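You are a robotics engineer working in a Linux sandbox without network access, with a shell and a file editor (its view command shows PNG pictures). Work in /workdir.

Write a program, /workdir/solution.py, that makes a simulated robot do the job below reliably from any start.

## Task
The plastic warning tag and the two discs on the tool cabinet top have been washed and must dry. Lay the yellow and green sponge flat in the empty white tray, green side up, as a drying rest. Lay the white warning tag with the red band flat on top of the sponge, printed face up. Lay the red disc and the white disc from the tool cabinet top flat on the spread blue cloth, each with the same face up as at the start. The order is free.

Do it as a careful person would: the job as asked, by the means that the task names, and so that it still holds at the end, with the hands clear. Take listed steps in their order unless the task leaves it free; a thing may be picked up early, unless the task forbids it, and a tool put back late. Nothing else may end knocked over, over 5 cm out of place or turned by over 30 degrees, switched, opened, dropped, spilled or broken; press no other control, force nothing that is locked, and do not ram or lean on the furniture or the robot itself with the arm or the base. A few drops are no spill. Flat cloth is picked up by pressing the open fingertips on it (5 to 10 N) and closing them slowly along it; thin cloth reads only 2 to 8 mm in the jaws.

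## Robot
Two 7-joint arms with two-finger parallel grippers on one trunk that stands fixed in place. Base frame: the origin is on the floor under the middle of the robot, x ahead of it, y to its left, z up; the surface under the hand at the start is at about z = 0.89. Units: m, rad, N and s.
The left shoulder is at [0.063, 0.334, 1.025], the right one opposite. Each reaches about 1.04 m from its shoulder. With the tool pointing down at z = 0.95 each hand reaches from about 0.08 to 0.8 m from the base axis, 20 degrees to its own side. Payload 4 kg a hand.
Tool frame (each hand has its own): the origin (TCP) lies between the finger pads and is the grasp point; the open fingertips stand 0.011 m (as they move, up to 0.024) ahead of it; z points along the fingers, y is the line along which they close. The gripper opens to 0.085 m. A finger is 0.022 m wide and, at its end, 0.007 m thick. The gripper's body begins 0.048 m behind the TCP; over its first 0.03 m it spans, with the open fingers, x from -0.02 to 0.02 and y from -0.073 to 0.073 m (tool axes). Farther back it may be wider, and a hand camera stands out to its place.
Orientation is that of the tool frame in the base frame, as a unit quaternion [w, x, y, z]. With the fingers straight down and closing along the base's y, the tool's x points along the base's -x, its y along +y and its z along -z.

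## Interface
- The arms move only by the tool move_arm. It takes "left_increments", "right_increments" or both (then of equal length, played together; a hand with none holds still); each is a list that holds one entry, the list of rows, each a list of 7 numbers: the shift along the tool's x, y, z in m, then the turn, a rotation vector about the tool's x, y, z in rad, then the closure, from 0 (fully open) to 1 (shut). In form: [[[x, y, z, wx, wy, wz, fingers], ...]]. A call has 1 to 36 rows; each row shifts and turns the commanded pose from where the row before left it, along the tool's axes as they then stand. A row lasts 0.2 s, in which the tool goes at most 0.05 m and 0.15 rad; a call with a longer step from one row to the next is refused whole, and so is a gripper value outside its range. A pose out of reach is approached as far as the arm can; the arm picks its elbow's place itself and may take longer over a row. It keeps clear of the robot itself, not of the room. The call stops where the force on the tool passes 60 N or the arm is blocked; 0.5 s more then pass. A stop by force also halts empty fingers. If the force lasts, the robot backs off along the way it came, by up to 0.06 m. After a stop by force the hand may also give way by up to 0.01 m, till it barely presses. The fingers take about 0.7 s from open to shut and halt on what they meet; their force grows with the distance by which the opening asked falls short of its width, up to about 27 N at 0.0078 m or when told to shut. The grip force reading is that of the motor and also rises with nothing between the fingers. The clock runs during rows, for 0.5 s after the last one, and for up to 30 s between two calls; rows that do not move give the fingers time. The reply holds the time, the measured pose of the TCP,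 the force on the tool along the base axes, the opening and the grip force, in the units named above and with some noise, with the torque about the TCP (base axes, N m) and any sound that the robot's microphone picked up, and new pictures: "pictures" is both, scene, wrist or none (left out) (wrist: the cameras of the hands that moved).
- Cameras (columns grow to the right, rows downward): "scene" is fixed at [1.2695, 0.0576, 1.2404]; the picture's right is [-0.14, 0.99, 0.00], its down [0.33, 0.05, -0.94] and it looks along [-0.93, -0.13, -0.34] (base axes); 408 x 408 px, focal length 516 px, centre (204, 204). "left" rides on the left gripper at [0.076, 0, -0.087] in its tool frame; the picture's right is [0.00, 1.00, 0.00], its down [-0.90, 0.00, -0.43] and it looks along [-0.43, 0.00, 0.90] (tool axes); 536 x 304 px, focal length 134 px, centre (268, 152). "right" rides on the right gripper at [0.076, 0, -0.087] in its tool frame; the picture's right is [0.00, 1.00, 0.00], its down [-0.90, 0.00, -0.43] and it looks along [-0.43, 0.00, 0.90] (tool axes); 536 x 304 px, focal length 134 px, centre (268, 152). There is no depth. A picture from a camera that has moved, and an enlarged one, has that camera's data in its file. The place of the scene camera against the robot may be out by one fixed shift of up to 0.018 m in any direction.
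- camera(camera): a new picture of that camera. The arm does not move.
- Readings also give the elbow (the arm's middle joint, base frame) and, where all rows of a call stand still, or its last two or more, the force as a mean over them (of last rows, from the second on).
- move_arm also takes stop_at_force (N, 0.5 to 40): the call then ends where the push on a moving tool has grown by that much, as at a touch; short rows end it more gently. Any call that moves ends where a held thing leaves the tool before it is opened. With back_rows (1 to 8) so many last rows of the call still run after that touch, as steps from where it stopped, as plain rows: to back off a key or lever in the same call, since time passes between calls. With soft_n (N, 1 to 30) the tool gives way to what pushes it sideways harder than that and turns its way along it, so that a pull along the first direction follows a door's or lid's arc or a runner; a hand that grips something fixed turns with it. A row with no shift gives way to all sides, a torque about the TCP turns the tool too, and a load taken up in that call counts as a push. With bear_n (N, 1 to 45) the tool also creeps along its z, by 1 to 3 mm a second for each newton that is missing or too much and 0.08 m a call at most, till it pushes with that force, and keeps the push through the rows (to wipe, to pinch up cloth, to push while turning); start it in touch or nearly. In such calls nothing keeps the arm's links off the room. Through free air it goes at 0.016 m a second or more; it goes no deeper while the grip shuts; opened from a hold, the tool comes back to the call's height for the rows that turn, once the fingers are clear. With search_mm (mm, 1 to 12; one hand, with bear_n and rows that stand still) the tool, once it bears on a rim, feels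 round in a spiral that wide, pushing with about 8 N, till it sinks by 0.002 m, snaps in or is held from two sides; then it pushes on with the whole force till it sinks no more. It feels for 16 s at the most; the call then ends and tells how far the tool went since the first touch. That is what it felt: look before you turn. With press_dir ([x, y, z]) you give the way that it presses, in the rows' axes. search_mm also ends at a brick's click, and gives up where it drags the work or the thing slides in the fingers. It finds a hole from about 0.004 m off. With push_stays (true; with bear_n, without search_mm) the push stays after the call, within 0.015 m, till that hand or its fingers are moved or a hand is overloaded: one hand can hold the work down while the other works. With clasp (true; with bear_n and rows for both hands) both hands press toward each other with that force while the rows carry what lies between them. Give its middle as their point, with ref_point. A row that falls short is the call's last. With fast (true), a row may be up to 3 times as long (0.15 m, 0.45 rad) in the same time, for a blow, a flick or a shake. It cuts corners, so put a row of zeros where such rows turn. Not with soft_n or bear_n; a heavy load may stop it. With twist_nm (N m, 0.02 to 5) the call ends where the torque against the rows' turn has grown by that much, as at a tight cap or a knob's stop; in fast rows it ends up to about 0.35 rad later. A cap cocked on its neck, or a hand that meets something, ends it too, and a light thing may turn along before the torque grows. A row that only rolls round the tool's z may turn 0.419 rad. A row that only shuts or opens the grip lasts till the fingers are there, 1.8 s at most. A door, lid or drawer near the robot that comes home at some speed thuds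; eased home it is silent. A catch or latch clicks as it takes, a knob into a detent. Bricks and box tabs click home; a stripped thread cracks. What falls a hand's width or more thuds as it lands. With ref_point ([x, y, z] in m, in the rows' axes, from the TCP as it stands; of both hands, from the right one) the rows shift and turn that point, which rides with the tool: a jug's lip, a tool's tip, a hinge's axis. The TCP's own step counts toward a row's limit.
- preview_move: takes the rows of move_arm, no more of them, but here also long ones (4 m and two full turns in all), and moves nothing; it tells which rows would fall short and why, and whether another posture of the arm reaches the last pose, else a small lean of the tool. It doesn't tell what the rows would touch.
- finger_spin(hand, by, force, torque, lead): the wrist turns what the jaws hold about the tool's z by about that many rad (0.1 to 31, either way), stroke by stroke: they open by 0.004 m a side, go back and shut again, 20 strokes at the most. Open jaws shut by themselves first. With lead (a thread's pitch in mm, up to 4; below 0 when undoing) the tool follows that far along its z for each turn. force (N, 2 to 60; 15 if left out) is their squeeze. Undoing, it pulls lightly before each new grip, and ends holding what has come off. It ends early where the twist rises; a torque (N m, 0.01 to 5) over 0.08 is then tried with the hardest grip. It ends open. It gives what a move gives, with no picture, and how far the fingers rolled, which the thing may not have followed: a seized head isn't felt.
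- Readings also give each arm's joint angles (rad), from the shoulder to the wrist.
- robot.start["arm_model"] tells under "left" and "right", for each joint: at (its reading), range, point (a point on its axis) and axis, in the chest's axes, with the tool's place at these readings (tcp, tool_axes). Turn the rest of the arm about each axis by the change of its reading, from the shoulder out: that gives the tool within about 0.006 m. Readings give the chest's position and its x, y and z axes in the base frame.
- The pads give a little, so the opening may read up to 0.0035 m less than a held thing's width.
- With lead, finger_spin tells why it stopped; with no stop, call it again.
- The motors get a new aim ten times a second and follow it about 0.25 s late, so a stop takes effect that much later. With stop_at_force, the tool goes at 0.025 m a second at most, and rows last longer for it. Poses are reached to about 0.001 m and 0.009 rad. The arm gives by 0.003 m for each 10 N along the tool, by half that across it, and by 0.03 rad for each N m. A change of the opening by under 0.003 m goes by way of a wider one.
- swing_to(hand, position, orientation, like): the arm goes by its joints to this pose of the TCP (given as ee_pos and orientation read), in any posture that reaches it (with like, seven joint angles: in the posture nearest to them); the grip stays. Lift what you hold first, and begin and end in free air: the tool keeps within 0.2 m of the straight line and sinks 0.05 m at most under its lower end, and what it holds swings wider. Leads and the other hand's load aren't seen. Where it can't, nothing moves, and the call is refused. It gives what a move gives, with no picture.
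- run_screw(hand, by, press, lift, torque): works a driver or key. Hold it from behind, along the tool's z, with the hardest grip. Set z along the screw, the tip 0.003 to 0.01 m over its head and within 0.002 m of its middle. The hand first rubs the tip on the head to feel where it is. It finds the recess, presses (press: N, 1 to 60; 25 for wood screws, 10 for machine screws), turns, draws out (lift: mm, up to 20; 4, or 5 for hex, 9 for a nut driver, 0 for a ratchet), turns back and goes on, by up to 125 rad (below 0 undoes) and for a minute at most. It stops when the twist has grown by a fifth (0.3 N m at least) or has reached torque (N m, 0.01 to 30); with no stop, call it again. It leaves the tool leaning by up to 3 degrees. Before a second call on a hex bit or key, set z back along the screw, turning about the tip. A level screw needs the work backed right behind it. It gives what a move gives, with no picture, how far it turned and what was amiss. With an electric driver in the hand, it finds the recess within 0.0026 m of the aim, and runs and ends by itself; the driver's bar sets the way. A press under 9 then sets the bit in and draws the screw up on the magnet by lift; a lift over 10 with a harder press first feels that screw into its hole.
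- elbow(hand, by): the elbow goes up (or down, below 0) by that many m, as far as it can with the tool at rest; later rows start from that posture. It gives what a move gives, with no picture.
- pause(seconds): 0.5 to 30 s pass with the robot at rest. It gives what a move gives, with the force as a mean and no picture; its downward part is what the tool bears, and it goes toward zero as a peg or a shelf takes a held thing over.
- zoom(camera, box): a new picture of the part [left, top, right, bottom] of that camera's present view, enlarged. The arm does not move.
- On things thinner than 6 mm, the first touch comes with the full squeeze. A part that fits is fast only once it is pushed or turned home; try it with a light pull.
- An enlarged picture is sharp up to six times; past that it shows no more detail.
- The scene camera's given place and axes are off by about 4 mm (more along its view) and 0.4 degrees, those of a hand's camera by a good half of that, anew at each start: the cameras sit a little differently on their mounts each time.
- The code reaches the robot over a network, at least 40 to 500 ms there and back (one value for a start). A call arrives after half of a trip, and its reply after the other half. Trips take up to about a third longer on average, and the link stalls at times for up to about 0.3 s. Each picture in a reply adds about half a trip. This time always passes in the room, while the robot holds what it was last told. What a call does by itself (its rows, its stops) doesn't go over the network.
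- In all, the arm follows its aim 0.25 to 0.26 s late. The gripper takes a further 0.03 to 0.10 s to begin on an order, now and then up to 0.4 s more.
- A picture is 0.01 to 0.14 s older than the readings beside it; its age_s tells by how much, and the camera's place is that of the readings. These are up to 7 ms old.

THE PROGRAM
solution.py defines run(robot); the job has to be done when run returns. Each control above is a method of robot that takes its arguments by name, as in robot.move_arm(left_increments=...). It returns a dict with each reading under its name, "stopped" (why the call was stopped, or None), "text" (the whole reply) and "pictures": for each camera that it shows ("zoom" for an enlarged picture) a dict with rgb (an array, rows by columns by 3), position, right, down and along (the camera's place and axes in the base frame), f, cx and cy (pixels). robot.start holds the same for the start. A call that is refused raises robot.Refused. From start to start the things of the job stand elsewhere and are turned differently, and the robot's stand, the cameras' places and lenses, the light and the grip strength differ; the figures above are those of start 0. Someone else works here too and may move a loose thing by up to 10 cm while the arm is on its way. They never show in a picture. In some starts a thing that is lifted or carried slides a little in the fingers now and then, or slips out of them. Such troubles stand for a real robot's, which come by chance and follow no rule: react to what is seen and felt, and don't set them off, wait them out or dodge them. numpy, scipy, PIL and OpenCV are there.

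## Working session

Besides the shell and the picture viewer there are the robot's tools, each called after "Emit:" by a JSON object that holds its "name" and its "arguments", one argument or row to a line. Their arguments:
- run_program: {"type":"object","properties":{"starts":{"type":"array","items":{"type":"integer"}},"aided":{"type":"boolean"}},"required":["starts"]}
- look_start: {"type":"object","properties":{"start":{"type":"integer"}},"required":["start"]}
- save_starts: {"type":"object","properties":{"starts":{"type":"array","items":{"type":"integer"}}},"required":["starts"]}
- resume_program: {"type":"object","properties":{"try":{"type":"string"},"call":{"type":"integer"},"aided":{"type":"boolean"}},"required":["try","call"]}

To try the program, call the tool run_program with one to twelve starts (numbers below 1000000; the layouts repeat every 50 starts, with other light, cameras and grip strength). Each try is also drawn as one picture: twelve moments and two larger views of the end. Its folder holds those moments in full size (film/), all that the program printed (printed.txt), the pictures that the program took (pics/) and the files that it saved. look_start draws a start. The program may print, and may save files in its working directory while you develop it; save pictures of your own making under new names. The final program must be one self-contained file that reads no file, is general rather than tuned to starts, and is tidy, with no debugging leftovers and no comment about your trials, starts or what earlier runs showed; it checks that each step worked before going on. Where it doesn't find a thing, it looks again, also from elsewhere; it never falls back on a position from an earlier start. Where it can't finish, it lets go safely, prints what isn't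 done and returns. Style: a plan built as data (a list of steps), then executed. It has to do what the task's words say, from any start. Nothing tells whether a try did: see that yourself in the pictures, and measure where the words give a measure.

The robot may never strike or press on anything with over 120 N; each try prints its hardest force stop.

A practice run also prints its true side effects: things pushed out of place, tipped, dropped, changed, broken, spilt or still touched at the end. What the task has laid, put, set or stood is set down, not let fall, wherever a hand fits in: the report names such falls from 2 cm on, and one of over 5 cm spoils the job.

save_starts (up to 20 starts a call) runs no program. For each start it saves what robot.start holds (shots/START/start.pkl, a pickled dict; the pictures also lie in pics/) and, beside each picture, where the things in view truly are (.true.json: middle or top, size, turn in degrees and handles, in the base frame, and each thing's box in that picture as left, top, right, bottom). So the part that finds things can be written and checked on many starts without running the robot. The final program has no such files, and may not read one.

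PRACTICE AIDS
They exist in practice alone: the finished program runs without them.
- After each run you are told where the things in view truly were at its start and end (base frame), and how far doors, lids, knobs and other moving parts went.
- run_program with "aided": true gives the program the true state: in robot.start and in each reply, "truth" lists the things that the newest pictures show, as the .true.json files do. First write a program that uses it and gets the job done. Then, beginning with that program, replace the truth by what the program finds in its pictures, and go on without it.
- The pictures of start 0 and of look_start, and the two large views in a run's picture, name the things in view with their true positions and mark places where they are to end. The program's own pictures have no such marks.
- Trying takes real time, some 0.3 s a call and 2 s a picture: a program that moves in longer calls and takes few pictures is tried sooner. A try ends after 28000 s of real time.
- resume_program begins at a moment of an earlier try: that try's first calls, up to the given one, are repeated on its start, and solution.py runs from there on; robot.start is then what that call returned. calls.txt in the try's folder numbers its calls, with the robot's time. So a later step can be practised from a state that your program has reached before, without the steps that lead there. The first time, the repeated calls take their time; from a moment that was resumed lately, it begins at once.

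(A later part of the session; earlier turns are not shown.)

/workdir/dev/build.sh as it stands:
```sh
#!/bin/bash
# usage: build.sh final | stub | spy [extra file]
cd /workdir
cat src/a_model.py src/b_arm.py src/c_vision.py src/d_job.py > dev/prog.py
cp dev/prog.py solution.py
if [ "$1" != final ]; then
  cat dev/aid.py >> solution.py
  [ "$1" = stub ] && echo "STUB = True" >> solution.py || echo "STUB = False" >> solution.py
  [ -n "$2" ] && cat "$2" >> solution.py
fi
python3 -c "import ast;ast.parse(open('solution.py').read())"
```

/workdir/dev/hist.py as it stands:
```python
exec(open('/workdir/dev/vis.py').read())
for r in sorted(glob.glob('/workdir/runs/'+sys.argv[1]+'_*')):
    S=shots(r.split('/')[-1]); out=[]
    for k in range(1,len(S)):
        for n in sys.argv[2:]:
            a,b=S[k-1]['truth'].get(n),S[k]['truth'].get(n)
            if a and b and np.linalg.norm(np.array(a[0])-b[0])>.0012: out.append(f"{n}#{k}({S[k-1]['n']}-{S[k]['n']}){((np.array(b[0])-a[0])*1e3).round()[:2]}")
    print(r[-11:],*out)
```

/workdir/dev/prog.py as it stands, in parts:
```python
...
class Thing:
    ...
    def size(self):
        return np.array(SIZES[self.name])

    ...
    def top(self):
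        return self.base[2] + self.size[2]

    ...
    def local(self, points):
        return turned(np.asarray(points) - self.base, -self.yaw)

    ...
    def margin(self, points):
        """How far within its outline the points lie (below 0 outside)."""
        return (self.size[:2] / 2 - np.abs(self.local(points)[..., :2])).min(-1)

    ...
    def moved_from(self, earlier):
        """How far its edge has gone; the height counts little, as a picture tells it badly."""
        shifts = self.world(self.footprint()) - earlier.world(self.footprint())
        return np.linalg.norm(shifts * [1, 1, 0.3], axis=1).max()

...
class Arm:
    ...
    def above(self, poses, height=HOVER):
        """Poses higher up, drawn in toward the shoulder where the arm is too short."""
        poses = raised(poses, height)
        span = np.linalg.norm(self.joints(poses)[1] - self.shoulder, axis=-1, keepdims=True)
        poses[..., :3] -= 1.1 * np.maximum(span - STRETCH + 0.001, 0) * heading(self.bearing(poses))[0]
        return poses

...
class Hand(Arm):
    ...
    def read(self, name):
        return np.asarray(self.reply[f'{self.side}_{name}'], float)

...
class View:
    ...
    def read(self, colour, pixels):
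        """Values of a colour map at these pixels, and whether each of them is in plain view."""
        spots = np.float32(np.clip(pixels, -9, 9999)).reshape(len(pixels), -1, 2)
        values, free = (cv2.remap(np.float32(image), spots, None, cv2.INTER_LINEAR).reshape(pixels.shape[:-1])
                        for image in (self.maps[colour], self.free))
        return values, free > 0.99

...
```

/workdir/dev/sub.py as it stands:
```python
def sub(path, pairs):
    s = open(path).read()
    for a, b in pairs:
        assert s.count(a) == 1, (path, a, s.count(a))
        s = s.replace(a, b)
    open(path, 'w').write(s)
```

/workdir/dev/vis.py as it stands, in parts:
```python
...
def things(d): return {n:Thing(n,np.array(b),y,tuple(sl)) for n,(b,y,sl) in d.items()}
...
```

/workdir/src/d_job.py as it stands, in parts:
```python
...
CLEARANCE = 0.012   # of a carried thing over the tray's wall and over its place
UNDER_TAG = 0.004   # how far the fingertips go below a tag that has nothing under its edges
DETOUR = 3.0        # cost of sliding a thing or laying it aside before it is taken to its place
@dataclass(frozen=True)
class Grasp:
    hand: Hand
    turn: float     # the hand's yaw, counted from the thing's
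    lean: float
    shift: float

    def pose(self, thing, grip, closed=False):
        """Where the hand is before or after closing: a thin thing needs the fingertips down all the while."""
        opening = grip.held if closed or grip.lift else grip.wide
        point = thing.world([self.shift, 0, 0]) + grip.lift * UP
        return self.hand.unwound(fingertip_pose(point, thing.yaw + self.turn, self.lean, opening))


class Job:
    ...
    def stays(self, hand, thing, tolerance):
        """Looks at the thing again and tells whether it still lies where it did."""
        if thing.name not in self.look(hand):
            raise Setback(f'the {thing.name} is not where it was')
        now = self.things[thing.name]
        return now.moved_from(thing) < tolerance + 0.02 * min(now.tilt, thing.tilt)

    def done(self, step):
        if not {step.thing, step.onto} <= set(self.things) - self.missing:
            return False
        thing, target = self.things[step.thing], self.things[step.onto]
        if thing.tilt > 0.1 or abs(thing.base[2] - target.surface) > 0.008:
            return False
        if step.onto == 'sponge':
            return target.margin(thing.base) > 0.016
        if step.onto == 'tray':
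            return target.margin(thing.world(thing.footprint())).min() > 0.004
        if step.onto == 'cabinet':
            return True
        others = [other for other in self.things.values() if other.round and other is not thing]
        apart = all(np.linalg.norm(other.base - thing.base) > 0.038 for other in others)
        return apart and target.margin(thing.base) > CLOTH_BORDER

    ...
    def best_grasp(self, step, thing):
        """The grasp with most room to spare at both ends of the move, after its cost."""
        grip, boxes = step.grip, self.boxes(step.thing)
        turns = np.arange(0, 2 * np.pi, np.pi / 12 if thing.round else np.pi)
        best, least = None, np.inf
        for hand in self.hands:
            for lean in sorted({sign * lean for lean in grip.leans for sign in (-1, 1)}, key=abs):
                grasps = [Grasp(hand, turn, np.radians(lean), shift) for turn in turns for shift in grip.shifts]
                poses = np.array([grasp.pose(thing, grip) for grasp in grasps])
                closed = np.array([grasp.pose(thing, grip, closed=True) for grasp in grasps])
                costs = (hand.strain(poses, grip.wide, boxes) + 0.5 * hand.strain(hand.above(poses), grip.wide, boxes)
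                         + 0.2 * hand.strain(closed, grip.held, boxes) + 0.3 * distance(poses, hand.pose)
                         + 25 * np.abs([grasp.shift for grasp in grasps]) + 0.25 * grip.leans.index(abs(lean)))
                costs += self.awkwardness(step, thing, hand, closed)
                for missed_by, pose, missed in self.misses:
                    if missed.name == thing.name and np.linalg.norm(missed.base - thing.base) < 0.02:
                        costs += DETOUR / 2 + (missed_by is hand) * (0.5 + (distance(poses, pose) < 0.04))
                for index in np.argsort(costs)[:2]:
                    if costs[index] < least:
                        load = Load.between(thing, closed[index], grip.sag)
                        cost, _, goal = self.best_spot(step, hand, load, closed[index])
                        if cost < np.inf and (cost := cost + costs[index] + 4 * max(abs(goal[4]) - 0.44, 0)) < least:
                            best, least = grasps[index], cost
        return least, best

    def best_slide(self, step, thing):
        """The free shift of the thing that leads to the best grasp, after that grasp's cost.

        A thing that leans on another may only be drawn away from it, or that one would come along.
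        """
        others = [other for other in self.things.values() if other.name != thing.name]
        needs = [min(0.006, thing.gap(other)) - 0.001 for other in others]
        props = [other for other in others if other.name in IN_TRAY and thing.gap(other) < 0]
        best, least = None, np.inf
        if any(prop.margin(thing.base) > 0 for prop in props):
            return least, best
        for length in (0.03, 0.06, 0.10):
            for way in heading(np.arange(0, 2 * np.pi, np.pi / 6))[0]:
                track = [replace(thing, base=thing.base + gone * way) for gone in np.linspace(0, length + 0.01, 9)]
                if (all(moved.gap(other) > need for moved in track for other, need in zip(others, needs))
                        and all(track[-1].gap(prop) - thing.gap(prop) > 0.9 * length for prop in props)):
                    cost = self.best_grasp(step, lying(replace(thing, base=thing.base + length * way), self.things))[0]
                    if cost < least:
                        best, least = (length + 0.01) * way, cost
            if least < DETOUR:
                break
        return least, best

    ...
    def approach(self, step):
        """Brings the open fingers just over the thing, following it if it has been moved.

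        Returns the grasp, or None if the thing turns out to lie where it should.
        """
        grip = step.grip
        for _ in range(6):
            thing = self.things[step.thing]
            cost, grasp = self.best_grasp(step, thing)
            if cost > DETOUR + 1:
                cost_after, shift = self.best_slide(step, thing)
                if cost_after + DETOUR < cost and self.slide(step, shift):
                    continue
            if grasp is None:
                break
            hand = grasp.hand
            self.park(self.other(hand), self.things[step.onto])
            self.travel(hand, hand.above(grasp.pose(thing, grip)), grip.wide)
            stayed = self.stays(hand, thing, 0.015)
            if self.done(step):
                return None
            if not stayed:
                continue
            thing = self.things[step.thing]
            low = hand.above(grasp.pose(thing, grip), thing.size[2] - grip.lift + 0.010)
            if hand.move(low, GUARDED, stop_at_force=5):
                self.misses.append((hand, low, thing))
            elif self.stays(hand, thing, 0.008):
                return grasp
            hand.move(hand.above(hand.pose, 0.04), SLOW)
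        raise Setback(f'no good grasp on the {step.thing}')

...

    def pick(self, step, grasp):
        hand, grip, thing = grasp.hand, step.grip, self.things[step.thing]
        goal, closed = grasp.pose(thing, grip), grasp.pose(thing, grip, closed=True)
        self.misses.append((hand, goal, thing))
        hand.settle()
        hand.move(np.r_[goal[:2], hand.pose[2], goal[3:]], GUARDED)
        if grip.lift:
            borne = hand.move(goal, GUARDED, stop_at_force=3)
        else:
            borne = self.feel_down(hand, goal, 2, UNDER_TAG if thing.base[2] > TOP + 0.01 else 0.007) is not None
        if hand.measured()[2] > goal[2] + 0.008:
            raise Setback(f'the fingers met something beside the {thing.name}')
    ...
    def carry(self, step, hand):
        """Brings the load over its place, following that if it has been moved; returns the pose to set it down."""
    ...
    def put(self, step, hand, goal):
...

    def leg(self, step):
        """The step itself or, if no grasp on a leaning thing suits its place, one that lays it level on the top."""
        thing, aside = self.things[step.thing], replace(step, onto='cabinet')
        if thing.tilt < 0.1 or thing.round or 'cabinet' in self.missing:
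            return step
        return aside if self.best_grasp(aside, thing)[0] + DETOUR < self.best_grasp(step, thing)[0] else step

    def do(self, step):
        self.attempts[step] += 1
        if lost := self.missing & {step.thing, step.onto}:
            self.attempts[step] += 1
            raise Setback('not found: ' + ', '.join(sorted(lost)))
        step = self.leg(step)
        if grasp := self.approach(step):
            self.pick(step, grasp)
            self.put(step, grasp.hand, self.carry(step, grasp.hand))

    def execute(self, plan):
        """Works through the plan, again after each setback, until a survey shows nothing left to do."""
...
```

```bash
cd /workdir; cat > dev/lf.sh <<'EOF'
#!/bin/bash
# lf.sh run pattern lines : compact log from the first match on
awk -v pat="$2" '$0 ~ pat {p=1} p' /workdir/runs/$1/log.txt | grep -vE "travel<survey|travel<park" | sed -E 's/ +/ /g; s/el \[[^]]*\] q7 [-0-9.]+//; s/roll -?[0-9]+ //; s/ e \[[^]]*\]//; s/ t= ?[0-9.]+//; s/(red|whi|clo|cab)\[[^]]*\][-0-9]+ ?//g; s/stopped in.*/STOP/; s/\[ /[/g' | head -${3:-30} | cut -c1-170
EOF
chmod +x dev/lf.sh; dev/lf.sh 026_start332 "FORCED DROP of the sponge" 42; python3 dev/hist.py 026 sponge tray | grep 332
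```

```text
>>> setback: FORCED DROP of the sponge at margin -0.019
106 let_go<recover r n= 3 [0.7 -0.017 0.968 3.057 -0.434] F [-0.5 0.1 -0.2] w 0.0853 g 0.1  
107 let_go<recover r n= 2 [0.7 -0.016 0.99 3.057 -0.434] F [0.4 0.2 -0.2] w 0.0853 g 0.2  
111 look#18 x2 1.6s spo[3 -8 16]-1/[39. -11.]t0 tag[-1 -3 0]0 tra[2 -1 0]0 
113 travel<approach r n=12 [0.696 -0.023 1.016 6.127 0.312] F [0.8 -1. -0.1] w 0.0824 g 0.0  
114 look#19 x1 0.3s spo[3 0 -1]-1/[21. 1.]t0 tra[2 -1 0]0
115 approach r n=11 [0.695 -0.018 0.973 6.117 0.313] F [0.6 0.3 0.8] w 0.0824 g 0.0  
116 look#20 x1 0.5s spo[2 0 -1]-1/[22. 1.]t0 tra[-5 0 0]1
117 pick r n= 1 [0.695 -0.016 0.973 6.12 0.316] F [-0.5 -1.2 -1.1] w 0.0824 g 0.0  
118 pick r n= 9 [0.696 -0.016 0.94 6.12 0.316] F [0.4 0.3 -0.5] w 0.0824 g 0.0  
119 pick r n= 3 [0.696 -0.016 0.941 6.12 0.318] F [-0.1 -0. 1.4] w 0.0501 g 5.3  
120 pick r n= 3 [0.696 -0.016 0.941 6.12 0.318] F [-0.3 -0. 2. ] w 0.0501 g 5.7  
121 pick r n= 5 [0.696 -0.016 0.96 6.12 0.316] F [-0.6 -0.1 0.2] w 0.0501 g 5.0  
>>> setback: no place within reach on the tray
122 recover r n=36 [0.696 -0.016 0.941 6.119 0.313] F [-0.7 0.7 2.3] w 0.0501 g 5.3  STOP
123 let_go<recover r n= 3 [0.696 -0.016 0.941 6.119 0.313] F [0. -0.3 0.3] w 0.0721 g 0.1  
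124 let_go<recover r n= 3 [0.698 -0.017 0.989 6.121 0.31 ] F [-0.4 0.6 -0.1] w 0.0721 g 0.1  
128 look#21 x2 1.2s spo[3 -8 16]-1/[39. -11.]t0 tag[-1 -3 0]0 tra[-7 0 0]1 
130 travel<approach r n=12 [0.697 -0.024 1.017 6.135 0.318] F [0.8 0.2 1. ] w 0.0819 g 0.2  
131 look#22 x1 0.2s spo[3 0 0]-1/[20. 1.]t0 tra[-7 0 0]1
132 approach r n=12 [0.695 -0.018 0.973 6.124 0.312] F [0. 0.2 0.4] w 0.0819 g 0.0  
133 look#23 x1 0.3s spo[4 1 -1]-1/[23. 3.]t0 tra[-5 0 0]1
134 pick r n= 1 [0.697 -0.016 0.973 6.124 0.312] F [-0.7 0. -0.1] w 0.0819 g 0.0  
135 pick r n= 9 [0.697 -0.017 0.938 6.124 0.312] F [0.2 0.4 -0.3] w 0.0819 g 0.0  
136 pick r n= 3 [0.697 -0.016 0.939 6.124 0.314] F [-0.4 -0.2 1.7] w 0.05 g 5.8  
137 pick r n= 3 [0.697 -0.016 0.939 6.124 0.312] F [-0.2 0.1 1.9] w 0.05 g 5.6  
138 pick r n= 5 [0.696 -0.016 0.959 6.124 0.312] F [-0.5 0.2 0.2] w 0.0493 g 4.7  
>>> setback: no place within reach on the tray
139 recover r n=36 [0.698 -0.017 0.94 6.124 0.312] F [0.2 0.4 1.7] w 0.0493 g 6.4  STOP
140 let_go<recover r n= 3 [0.698 -0.017 0.94 6.124 0.312] F [0. 0.2 0.2] w 0.0715 g 0.0  
141 let_go<recover r n= 3 [0.699 -0.016 0.99 6.123 0.308] F [0. -0.6 -1.2] w 0.0715 g 0.0  
145 look#24 x2 1.2s spo[3 -8 16]-2/[39. -10.]t0 tag[-1 -3 0]0 tra[-9 0 0]-1 
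147 travel<approach r n=12 [0.701 -0.027 1.012 6.119 0.308] F [-0.3 0.5 -0.5] w 0.0824 g 0.1  
148 look#25 x1 0.2s spo[2 0 -1]-2/[19. 2.]t0 tra[-9 0 0]-1
149 approach r n=11 [0.696 -0.016 0.973 6.125 0.308] F [-1. -0.4 -0.1] w 0.0824 g 0.0  
150 look#26 x1 0.3s spo[4 1 -2]-1/[22. 4.]t0 tra[-5 0 0]0
151 pick r n= 1 [0.698 -0.017 0.973 6.133 0.32 ] F [0.6 0.1 0. ] w 0.0824 g 0.0  
152 pick r n= 9 [0.7 -0.016 0.937 6.133 0.322] F [-0.3 -0.1 -0.3] w 0.0824 g 0.0  
153 pick r n= 3 [0.7 -0.016 0.938 6.133 0.322] F [0. 0.1 1.2] w 0.0498 g 5.5  
154 pick r n= 3 [0.7 -0.016 0.938 6.133 0.322] F [-0.1 -0.2 1.7] w 0.0498 g 5.9  
155 pick r n= 5 [0.701 -0.016 0.957 6.133 0.32 ] F [-0.4 -0.5 -0.1] w 0.0498 g 5.3  
>>> setback: no place within reach on the tray
26_start332 sponge#17(95-102)[ 12. 165.] sponge#18(102-111)[55.  6.] sponge#21(116-128)[ 0. -1.] tray#21(116-128)[2. 0.] sponge#24(133-145)[2. 0.] tray#24(133-145)[4. 0.] sponge#27(150-162)[1. 1.] tray#27(150-162)[2. 0.] sponge#30(167-179)[-1.  0.] tray#30(167-179)[2. 1.] tray#33(184-196)[2. 0.] sponge#36(201-213)[-2. -1.] tray#36(201-213)[2. 0.] sponge#43(230-234)[-1. -1.] sponge#51(255-262)[-114.    3.] tray#51(255-262)[2. 1.] sponge#52(262-270)[3. 2.] sponge#55(275-282)[77. 62.] sponge#56(282-291)[102.   4.]
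```

```bash
cd /workdir; cat > /tmp/e3.py <<'EOF'
exec(open('dev/sub.py').read())
sub('src/d_job.py', [
("""class Grasp:
    hand: Hand
""", """class Grasp:
    step: Step
    hand: Hand
"""),
("""    def pose(self, thing, grip, closed=False):
        \"\"\"Where the hand is before or after closing: a thin thing needs the fingertips down all the while.\"\"\"
""", """    def pose(self, thing, closed=False):
        \"\"\"Where the hand is before or after closing: a thin thing needs the fingertips down all the while.\"\"\"
        grip = self.step.grip
"""),
("""        return now.moved_from(thing) < tolerance + 0.02 * min(now.tilt, thing.tilt)
""", """        return (now.moved_from(thing) < tolerance + 0.02 * min(now.tilt, thing.tilt)
                and (now.round or abs(now.tilt - thing.tilt) < 0.15))
"""),
("""            return target.margin(thing.base) > 0.016
""", """            return all(np.abs(target.local(thing.base)[:2]) < OFF_SPONGE)
"""),
("""UNDER_TAG = 0.004 """, """OFF_SPONGE = (0.02, 0.014)  # how far the tag's middle may be from the sponge's, along and across
UNDER_TAG = 0.004 """),
("""                grasps = [Grasp(hand, turn, np.radians(lean), shift) for turn in turns for shift in grip.shifts]
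                poses = np.array([grasp.pose(thing, grip) for grasp in grasps])
                closed = np.array([grasp.pose(thing, grip, closed=True) for grasp in grasps])
""", """                grasps = [Grasp(step, hand, turn, np.radians(lean), shift) for turn in turns for shift in grip.shifts]
                poses = np.array([grasp.pose(thing) for grasp in grasps])
                closed = np.array([grasp.pose(thing, closed=True) for grasp in grasps])
"""),
("""    def best_slide(self, step, thing):
""", """    def best_start(self, step, thing):
        \"\"\"The best grasp for the step or, where none on a leaning thing suits, for laying it level on the top.\"\"\"
        cost, grasp = self.best_grasp(step, thing)
        if cost > DETOUR and thing.tilt > 0.1 and not thing.round and 'cabinet' not in self.missing:
            cost_aside, aside = self.best_grasp(replace(step, onto='cabinet'), thing)
            if cost_aside + DETOUR < cost:
                return cost_aside, aside
        return cost, grasp

    def best_slide(self, step, thing):
"""),
("""            cost, grasp = self.best_grasp(step, thing)
            if cost > DETOUR + 1:
""", """            cost, grasp = self.best_start(step, thing)
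            if cost > DETOUR + 1:
"""),
("hand.above(grasp.pose(thing, grip)), grip.wide)", "hand.above(grasp.pose(thing)), grip.wide)"),
("hand.above(grasp.pose(thing, grip), thing.size[2]", "hand.above(grasp.pose(thing), thing.size[2]"),
("""    def pick(self, step, grasp):
        hand, grip, thing = grasp.hand, step.grip, self.things[step.thing]
        goal, closed = grasp.pose(thing, grip), grasp.pose(thing, grip, closed=True)
""", """    def pick(self, grasp):
        hand, grip, thing = grasp.hand, grasp.step.grip, self.things[grasp.step.thing]
        goal, closed = grasp.pose(thing), grasp.pose(thing, closed=True)
"""),
("""    def leg(self, step):
        \"\"\"The step itself or, if no grasp on a leaning thing suits its place, one that lays it level on the top.\"\"\"
        thing, aside = self.things[step.thing], replace(step, onto='cabinet')
        if thing.tilt < 0.1 or thing.round or 'cabinet' in self.missing:
            return step
        return aside if self.best_grasp(aside, thing)[0] + DETOUR < self.best_grasp(step, thing)[0] else step

""", ""),
("""        step = self.leg(step)
        if grasp := self.approach(step):
            self.pick(step, grasp)
            self.put(step, grasp.hand, self.carry(step, grasp.hand))
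""", """        if grasp := self.approach(step):
            self.pick(grasp)
            goal = self.carry(grasp.step, grasp.hand)
            self.put(grasp.step, grasp.hand, goal)
"""),
])
EOF
python3 /tmp/e3.py; grep -n "pose(thing, grip\|\.pose(th" src/*.py dev/offplan.py; cat > dev/drops_far.py <<'EOF'
EOF
sed "s/^RANGES = .*/RANGES = {'red disc': [], 'white disc': [], 'sponge': [(-.03, .0)], 'tag': [(.04, .052)]}/" dev/drops.py > dev/drops_far.py; dev/build.sh spy dev/drops_far.py; awk 'length>120 {print FILENAME": "FNR": "length}' dev/prog.py
```

```text
src/d_job.py:175:                poses = np.array([grasp.pose(thing) for grasp in grasps])
src/d_job.py:176:                closed = np.array([grasp.pose(thing, closed=True) for grasp in grasps])
src/d_job.py:276:            self.travel(hand, hand.above(grasp.pose(thing)), grip.wide)
src/d_job.py:283:            low = hand.above(grasp.pose(thing), thing.size[2] - grip.lift + 0.010)
src/d_job.py:321:        goal, closed = grasp.pose(thing), grasp.pose(thing, closed=True)
dev/offplan.py:26:            job.travel(h,h.above(g.pose(th,st.grip)),st.grip.wide)
dev/offplan.py:27:            p=g.pose(th,st.grip,True); h.load=Load.between(th,p,st.grip.sag); h.pose=h.above(p,CARRYING+st.grip.sag); h.opening=st.grip.tight; LOG.clear()
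```

Emit:
{"name": "run_program", "arguments": {
  "starts": [332,382,432,309,336],
  "aided": true
}}

```text
start 332: the program ran to its end; ended at 271 s after 154 calls; force stops 0; side effects: none; picture: runs/027_start332/film.png
truly, at the start (base frame, m): sponge middle [0.626, -0.187, 0.906]; white stock tray top [0.79, 0.03, 0.893], turned -90.0 degrees; warning tag middle [0.506, -0.214, 0.891], turned -28.0 degrees; red disc middle [0.595, -0.061, 0.892], turned -91.0 degrees; microfibre cloth middle [0.577, 0.218, 0.893]; white disc middle [0.445, 0.016, 0.892], turned -179.0 degrees; top tool cabinet drawer middle [0.547, 0.03, 0.776], slid to 0.0 (shut 0.0, open 0.415); stock tray middle [0.79, 0.03, 0.905], turned -90.0 degrees; spray bottle middle [0.82, -0.24, 1.002], turned 110.0 degrees
truly, at the end (base frame, m): sponge middle [0.791, 0.054, 0.91]; white stock tray top [0.792, 0.03, 0.893], turned -90.0 degrees; warning tag middle [0.774, 0.053, 0.927], turned 91.0 degrees; red disc middle [0.537, 0.212, 0.898], turned -96.0 degrees; microfibre cloth middle [0.577, 0.218, 0.893]; white disc middle [0.535, 0.149, 0.898], turned -152.0 degrees; spray bottle trigger middle [0.83, -0.269, 1.07], turned to -0.0 degrees (shut 0.0, open 20.0); spray bottle middle [0.82, -0.24, 1.002], turned 110.0 degrees; stock tray middle [0.792, 0.03, 0.905], turned -90.0 degrees; top tool cabinet drawer middle [0.547, 0.03, 0.776], slid to 0.0 (shut 0.0, open 0.415)
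truly, parts that move: top tool cabinet drawer slides from 0 (shut) to 415 (open) mm: 0 at the start, 0 to 0 on the way, 0 at the end; spray bottle trigger turns from 0 (shut) to 20 (open) degrees: -0 at the start, -0 to -0 on the way, -0 at the end; second tool cabinet drawer slides from 0 (shut) to 415 (open) mm: 0 at the start, 0 to 0 on the way, 0 at the end; third tool cabinet drawer slides from 0 (shut) to 415 (open) mm: 0 at the start, 0 to 0 on the way, 0 at the end; emergency stop button slides from 0 (shut) to 8 (open) mm: 0 at the start, 0 to 0 on the way, 0 at the end
setback: FORCED DROP of the sponge at margin -0.012
setback: FORCED DROP of the tag at margin 0.052
done: the red disc flat on the cloth
done: the white disc flat on the cloth
done: the sponge flat in the tray, green side up
done: the tag flat on the sponge, printed face up

start 382: the program ran to its end; ended at 235 s after 121 calls; force stops 0; side effects: none; picture: runs/027_start382/film.png
truly, at the start (base frame, m): sponge middle [0.626, -0.187, 0.906]; white stock tray top [0.79, 0.03, 0.893], turned -90.0 degrees; warning tag middle [0.506, -0.214, 0.891], turned -28.0 degrees; red disc middle [0.595, -0.061, 0.892], turned -91.0 degrees; microfibre cloth middle [0.577, 0.218, 0.893]; white disc middle [0.445, 0.016, 0.892], turned -179.0 degrees; spray bottle middle [0.82, -0.24, 1.002], turned 110.0 degrees; top tool cabinet drawer middle [0.547, 0.03, 0.776], slid to 0.0 (shut 0.0, open 0.415)
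truly, at the end (base frame, m): sponge middle [0.783, 0.08, 0.91]; white stock tray top [0.792, 0.03, 0.893], turned -89.0 degrees; warning tag middle [0.769, 0.079, 0.927], turned 92.0 degrees; red disc middle [0.542, 0.222, 0.898], turned -93.0 degrees; microfibre cloth middle [0.577, 0.218, 0.893]; white disc middle [0.531, 0.149, 0.898], turned 177.0 degrees; spray bottle trigger middle [0.83, -0.269, 1.07], turned to -0.0 degrees (shut 0.0, open 20.0); spray bottle middle [0.82, -0.24, 1.002], turned 110.0 degrees; stock tray middle [0.792, 0.03, 0.905], turned -89.0 degrees; top tool cabinet drawer middle [0.547, 0.03, 0.776], slid to 0.0 (shut 0.0, open 0.415)
truly, parts that move: top tool cabinet drawer slides from 0 (shut) to 415 (open) mm: 0 at the start, 0 to 0 on the way, 0 at the end; spray bottle trigger turns from 0 (shut) to 20 (open) degrees: -0 at the start, -0 to -0 on the way, -0 at the end; emergency stop button slides from 0 (shut) to 8 (open) mm: 0 at the start, 0 to 0 on the way, 0 at the end; parts scale tare button slides from 0 (shut) to 2 (open) mm: -0 at the start, -0 to -0 on the way, -0 at the end; second tool cabinet drawer slides from 0 (shut) to 415 (open) mm: 0 at the start, 0 to 0 on the way, 0 at the end
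setback: FORCED DROP of the sponge at margin -0.006
setback: FORCED DROP of the tag at margin 0.047
done: the red disc flat on the cloth
done: the white disc flat on the cloth
done: the sponge flat in the tray, green side up
done: the tag flat on the sponge, printed face up

start 432: the program ran to its end; ended at 362 s after 202 calls; force stops 0; side effects: none; picture: runs/027_start432/film.png
truly, at the start (base frame, m): sponge middle [0.626, -0.187, 0.906]; white stock tray top [0.79, 0.03, 0.893], turned -90.0 degrees; warning tag middle [0.506, -0.214, 0.891], turned -28.0 degrees; red disc middle [0.595, -0.061, 0.892], turned -91.0 degrees; microfibre cloth middle [0.577, 0.218, 0.893]; white disc middle [0.445, 0.016, 0.892], turned -179.0 degrees; top tool cabinet drawer middle [0.547, 0.03, 0.776], slid to 0.0 (shut 0.0, open 0.415); spray bottle middle [0.82, -0.24, 1.002], turned 110.0 degrees
truly, at the end (base frame, m): sponge middle [0.811, 0.054, 0.91]; white stock tray top [0.794, 0.031, 0.893], turned -89.0 degrees; warning tag middle [0.784, 0.054, 0.927], turned 91.0 degrees; red disc middle [0.543, 0.222, 0.898], turned -97.0 degrees; microfibre cloth middle [0.577, 0.218, 0.893]; white disc middle [0.539, 0.145, 0.898], turned 179.0 degrees; spray bottle trigger middle [0.83, -0.269, 1.07], turned to -0.0 degrees (shut 0.0, open 20.0); spray bottle middle [0.82, -0.24, 1.002], turned 110.0 degrees; stock tray middle [0.794, 0.031, 0.905], turned -89.0 degrees; top tool cabinet drawer middle [0.547, 0.03, 0.776], slid to 0.0 (shut 0.0, open 0.415)
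truly, parts that move: top tool cabinet drawer slides from 0 (shut) to 415 (open) mm: 0 at the start, 0 to 0 on the way, 0 at the end; spray bottle trigger turns from 0 (shut) to 20 (open) degrees: -0 at the start, -0 to -0 on the way, -0 at the end; second tool cabinet drawer slides from 0 (shut) to 415 (open) mm: 0 at the start, 0 to 0 on the way, 0 at the end
setback: FORCED DROP of the sponge at margin -0.013
setback: no place within reach on the tray
setback: the left hand stopped in row 19 (left hand): the held thing left the tool; the commanded pose is now the measured one
setback: FORCED DROP of the tag at margin 0.042
done: the red disc flat on the cloth
done: the white disc flat on the cloth
done: the sponge flat in the tray, green side up
done: the tag flat on the sponge, printed face up

start 309: the program ran to its end; ended at 286 s after 140 calls; force stops 0; side effects: none; picture: runs/027_start309/film.png
truly, at the start (base frame, m): sponge middle [0.579, 0.27, 0.906]; white stock tray top [0.41, -0.03, 0.893], turned 90.0 degrees; warning tag middle [0.64, 0.171, 0.891], turned 114.0 degrees; red disc middle [0.61, -0.048, 0.892], turned 18.0 degrees; microfibre cloth middle [0.624, -0.218, 0.893]; white disc middle [0.725, -0.032, 0.892], turned -10.0 degrees; spray bottle trigger middle [0.369, 0.269, 1.07], turned to -0.0 degrees (shut 0.0, open 20.0); spray bottle middle [0.38, 0.24, 1.002], turned -70.0 degrees; stock tray middle [0.41, -0.03, 0.905], turned 90.0 degrees; top tool cabinet drawer middle [0.653, -0.03, 0.776], slid to 0.0 (shut 0.0, open 0.415)
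truly, at the end (base frame, m): sponge middle [0.406, -0.028, 0.91]; white stock tray top [0.407, -0.03, 0.893], turned 90.0 degrees; warning tag middle [0.402, -0.027, 0.927], turned 91.0 degrees; red disc middle [0.659, -0.218, 0.898], turned 16.0 degrees; microfibre cloth middle [0.624, -0.218, 0.893]; white disc middle [0.659, -0.149, 0.898], turned -12.0 degrees; spray bottle middle [0.38, 0.24, 1.002], turned -70.0 degrees; stock tray middle [0.407, -0.03, 0.905], turned 90.0 degrees
truly, parts that move: spray bottle trigger turns from 0 (shut) to 20 (open) degrees: -0 at the start, -0 to -0 on the way, -0 at the end; top tool cabinet drawer slides from 0 (shut) to 415 (open) mm: 0 at the start, 0 to 0 on the way, 0 at the end; emergency stop button slides from 0 (shut) to 8 (open) mm: 0 at the start, 0 to 0 on the way, 0 at the end; main switch turns from 0 (shut) to 90 (open) degrees: 90 at the start, 90 to 90 on the way, 90 at the end
setback: FORCED DROP of the sponge at margin -0.012
setback: FORCED DROP of the tag at margin 0.047
done: the red disc flat on the cloth
done: the white disc flat on the cloth
done: the sponge flat in the tray, green side up
done: the tag flat on the sponge, printed face up

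start 336: the program ran to its end; ended at 237 s after 145 calls; force stops 0; side effects: none; picture: runs/027_start336/film.png
truly, at the start (base frame, m): sponge middle [0.504, 0.196, 0.906]; white stock tray top [0.41, -0.08, 0.893], turned 90.0 degrees; warning tag middle [0.669, 0.147, 0.891], turned -50.0 degrees; red disc middle [0.548, 0.007, 0.892], turned -58.0 degrees; microfibre cloth middle [0.624, -0.268, 0.893]; white disc middle [0.719, -0.069, 0.892], turned 54.0 degrees; spray bottle trigger middle [0.369, 0.219, 1.07], turned to -0.0 degrees (shut 0.0, open 20.0); spray bottle middle [0.38, 0.19, 1.002], turned -70.0 degrees; stock tray middle [0.41, -0.08, 0.905], turned 90.0 degrees
truly, at the end (base frame, m): sponge middle [0.407, -0.082, 0.91]; white stock tray top [0.406, -0.08, 0.893], turned 90.0 degrees; warning tag middle [0.401, -0.079, 0.927], turned -94.0 degrees; red disc middle [0.656, -0.265, 0.898], turned -60.0 degrees; microfibre cloth middle [0.623, -0.268, 0.893]; white disc middle [0.66, -0.192, 0.898], turned 53.0 degrees; spray bottle trigger middle [0.369, 0.219, 1.07], turned to -0.0 degrees (shut 0.0, open 20.0); spray bottle middle [0.38, 0.19, 1.002], turned -70.0 degrees; stock tray middle [0.406, -0.08, 0.905], turned 90.0 degrees; top tool cabinet drawer middle [0.653, -0.08, 0.776], slid to 0.0 (shut 0.0, open 0.415)
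truly, parts that move: spray bottle trigger turns from 0 (shut) to 20 (open) degrees: -0 at the start, -0 to -0 on the way, -0 at the end; top tool cabinet drawer slides from 0 (shut) to 415 (open) mm: 0 at the start, 0 to 0 on the way, 0 at the end; second tool cabinet drawer slides from 0 (shut) to 415 (open) mm: 0 at the start, 0 to 0 on the way, 0 at the end
setback: FORCED DROP of the sponge at margin -0.011
setback: FORCED DROP of the tag at margin 0.049
done: the red disc flat on the cloth
done: the white disc flat on the cloth
done: the sponge flat in the tray, green side up
done: the tag flat on the sponge, printed face up
```

```bash
cd /workdir; python3 dev/hist.py 027 sponge tag | grep 432; grep -E "look#|>>>" runs/027_start432/log.txt | awk '/FORCED DROP of the sponge/{p=1} p' | sed -E 's/ +/ /g; s/(red|whi|clo|cab)\[[^]]*\][-0-9]+ ?//g; s/\[ /[/g' | cut -c1-150
```

```text
27_start432 sponge#12(56-63)[ 16. 169.] sponge#13(63-72)[53.  6.] sponge#17(80-92)[-1.  3.] sponge#20(97-104)[-152.    1.] sponge#21(104-112)[-2. -3.] sponge#24(116-123)[109.  42.] sponge#25(123-126)[140.  -9.] sponge#26(126-129)[ 3. 27.] sponge#27(129-137)[-3.  4.] tag#30(141-154)[ 75. 143.] tag#33(159-167)[ 62. 122.] tag#35(168-177)[119.   3.] sponge#38(182-189)[23.  2.] tag#38(182-189)[24.  1.] sponge#40(190-198)[-1. -1.] tag#40(190-198)[-2. -1.]
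>>> setback: FORCED DROP of the sponge at margin -0.013
 72 look#13 x2 1.2s spo[4 3 0]0/[21. 3.]t0 tag[-1 -1 0]1 tra[0 -1 0]0 
 75 look#14 x1 0.3s spo[9 0 5]-0/[30. 1.]t0 tra[-3 -1 0]-0
 78 look#15 x1 0.3s spo[6 2 1]-1/[23. 1.]t0 tra[-3 -1 0]-0
 80 look#16 x1 0.4s spo[6 2 2]-0/[24. 2.]t0 tra[-1 2 0]1
>>> setback: no place within reach on the tray
 92 look#17 x2 1.1s spo[4 2 -1]-0/[21. 0.]t0 tag[-1 -1 0]1 tra[-2 2 0]1 
 95 look#18 x1 0.3s spo[8 2 2]-2/[29. 5.]t0 tra[-3 -1 0]-0
 97 look#19 x1 0.3s spo[8 2 1]-2/[28. 6.]t0 tra[-3 -1 0]-0
104 look#20 x1 0.2s tag[-1 -1 0]1 
112 look#21 x1 0.3s spo[-3 0 0]-0 tag[-1 -1 0]1 
114 look#22 x1 0.2s spo[0 1 0]-0 tag[-1 -1 0]1 tra[-5 -2 0]-1 
116 look#23 x1 0.2s spo[0 1 0]-0 tag[-1 -1 0]1 tra[-5 -2 0]-1 
123 look#24 x1 0.2s spo[-1 6 -2]-0
126 look#25 x1 0.1s tra[-2 0 0]-1
129 look#26 x1 0.2s tra[-2 3 0]-1
137 look#27 x1 0.1s spo[-1 1 -1]-0 tra[-1 1 0]-1
139 look#28 x1 0.1s tag[1 0 0]0
141 look#29 x1 0.1s tag[1 0 0]0
>>> setback: the left hand stopped in row 19 (left hand): the held thing left the tool; the commanded pose is now the measured one
154 look#30 x2 1.3s spo[-1 1 -1]-0 tag[0 3 0]0 tra[-1 1 0]-1 
157 look#31 x1 0.2s spo[-1 1 -1]-0 tag[0 1 0]0 tra[-1 1 0]-1
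159 look#32 x1 0.1s tag[1 0 0]-0
167 look#33 x1 0.3s spo[-1 1 -1]-0 tag[-1 1 1]-0 tra[-1 1 0]-1 
168 look#34 x1 0.2s spo[-3 0 -1]-1 tag[0 1 0]-0 tra[-4 1 0]-1
>>> setback: FORCED DROP of the tag at margin 0.042
177 look#35 x2 7.7s spo[-3 0 -1]-1 tag[0 3 -1]0 tra[-4 1 0]-1 
180 look#36 x1 0.1s tag[0 1 -1]0 tra[-2 2 0]-1
182 look#37 x1 0.3s tag[0 1 -1]0 tra[-3 1 0]-1
189 look#38 x1 0.3s tag[5 10 -4]1 tra[-3 1 0]-1 
190 look#39 x1 0.2s tag[-2 1 -5]1 tra[-3 3 0]-1
198 look#40 x1 0.1s tag[-1 0 -1]-1 tra[-2 2 0]-1
202 look#41 x2 2.9s spo[-22 0 -1]0 tag[-1 0 -1]-1 tra[-2 2 0]-1 
>>> done: the red disc flat on the cloth
>>> done: the white disc flat on the cloth
>>> done: the sponge flat in the tray, green side up
>>> done: the tag flat on the sponge, printed face up
```

```bash
cd /workdir; sed -i 's/^OFF_SPONGE = (0.02, 0.014)  #/OFF_SPONGE = (0.025, 0.014)     #/' src/d_job.py; sed -i 's/g.pose(th,st.grip)/g.pose(th)/; s/g.pose(th,st.grip,True)/g.pose(th,True)/' dev/offplan.py; dev/build.sh final; sed -n 1,26p src/d_job.py; rm -rf dev/src_027; cp -r src dev/src_027
```

```text
# ---------------------------------------------------------------- doing the steps

# Poses of the left hand from which the top is surveyed; the right hand takes their mirror images.
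OUTLOOKS = [(0.50, 0.15, np.pi / 2), (0.54, 0.22, -np.pi / 2), (0.53, 0.20, 0.7), (0.42, 0.26, 2.3)]
# Where a thing may be laid on each target: offsets along and across it, and how many yaws are tried.
SPOTS = {
    'cloth': (np.linspace(-0.07, 0.07, 5), np.linspace(-0.07, 0.07, 5), 12),
    'tray': (np.linspace(-0.05, 0.05, 5), (-0.007, 0, 0.007), 12),
    'sponge': ((-0.005, 0, 0.005), (0,), 48),
    'cabinet': (np.linspace(-0.24, 0.24, 13), np.linspace(-0.16, 0.16, 9), 12),
}
IN_TRAY = ('tray', 'sponge')
ATTEMPTS = 10
GATE = 0.14         # from this far off, a thing is brought lengthwise over the tray's wall
CLEARANCE = 0.012   # of a carried thing over the tray's wall and over its place
OFF_SPONGE = (0.025, 0.014)     # how far the tag's middle may be from the sponge's, along and across
UNDER_TAG = 0.004   # how far the fingertips go below a tag that has nothing under its edges
DETOUR = 3.0        # cost of sliding a thing or laying it aside before it is taken to its place


@dataclass(frozen=True)
class Grasp:
    step: Step
    hand: Hand
```

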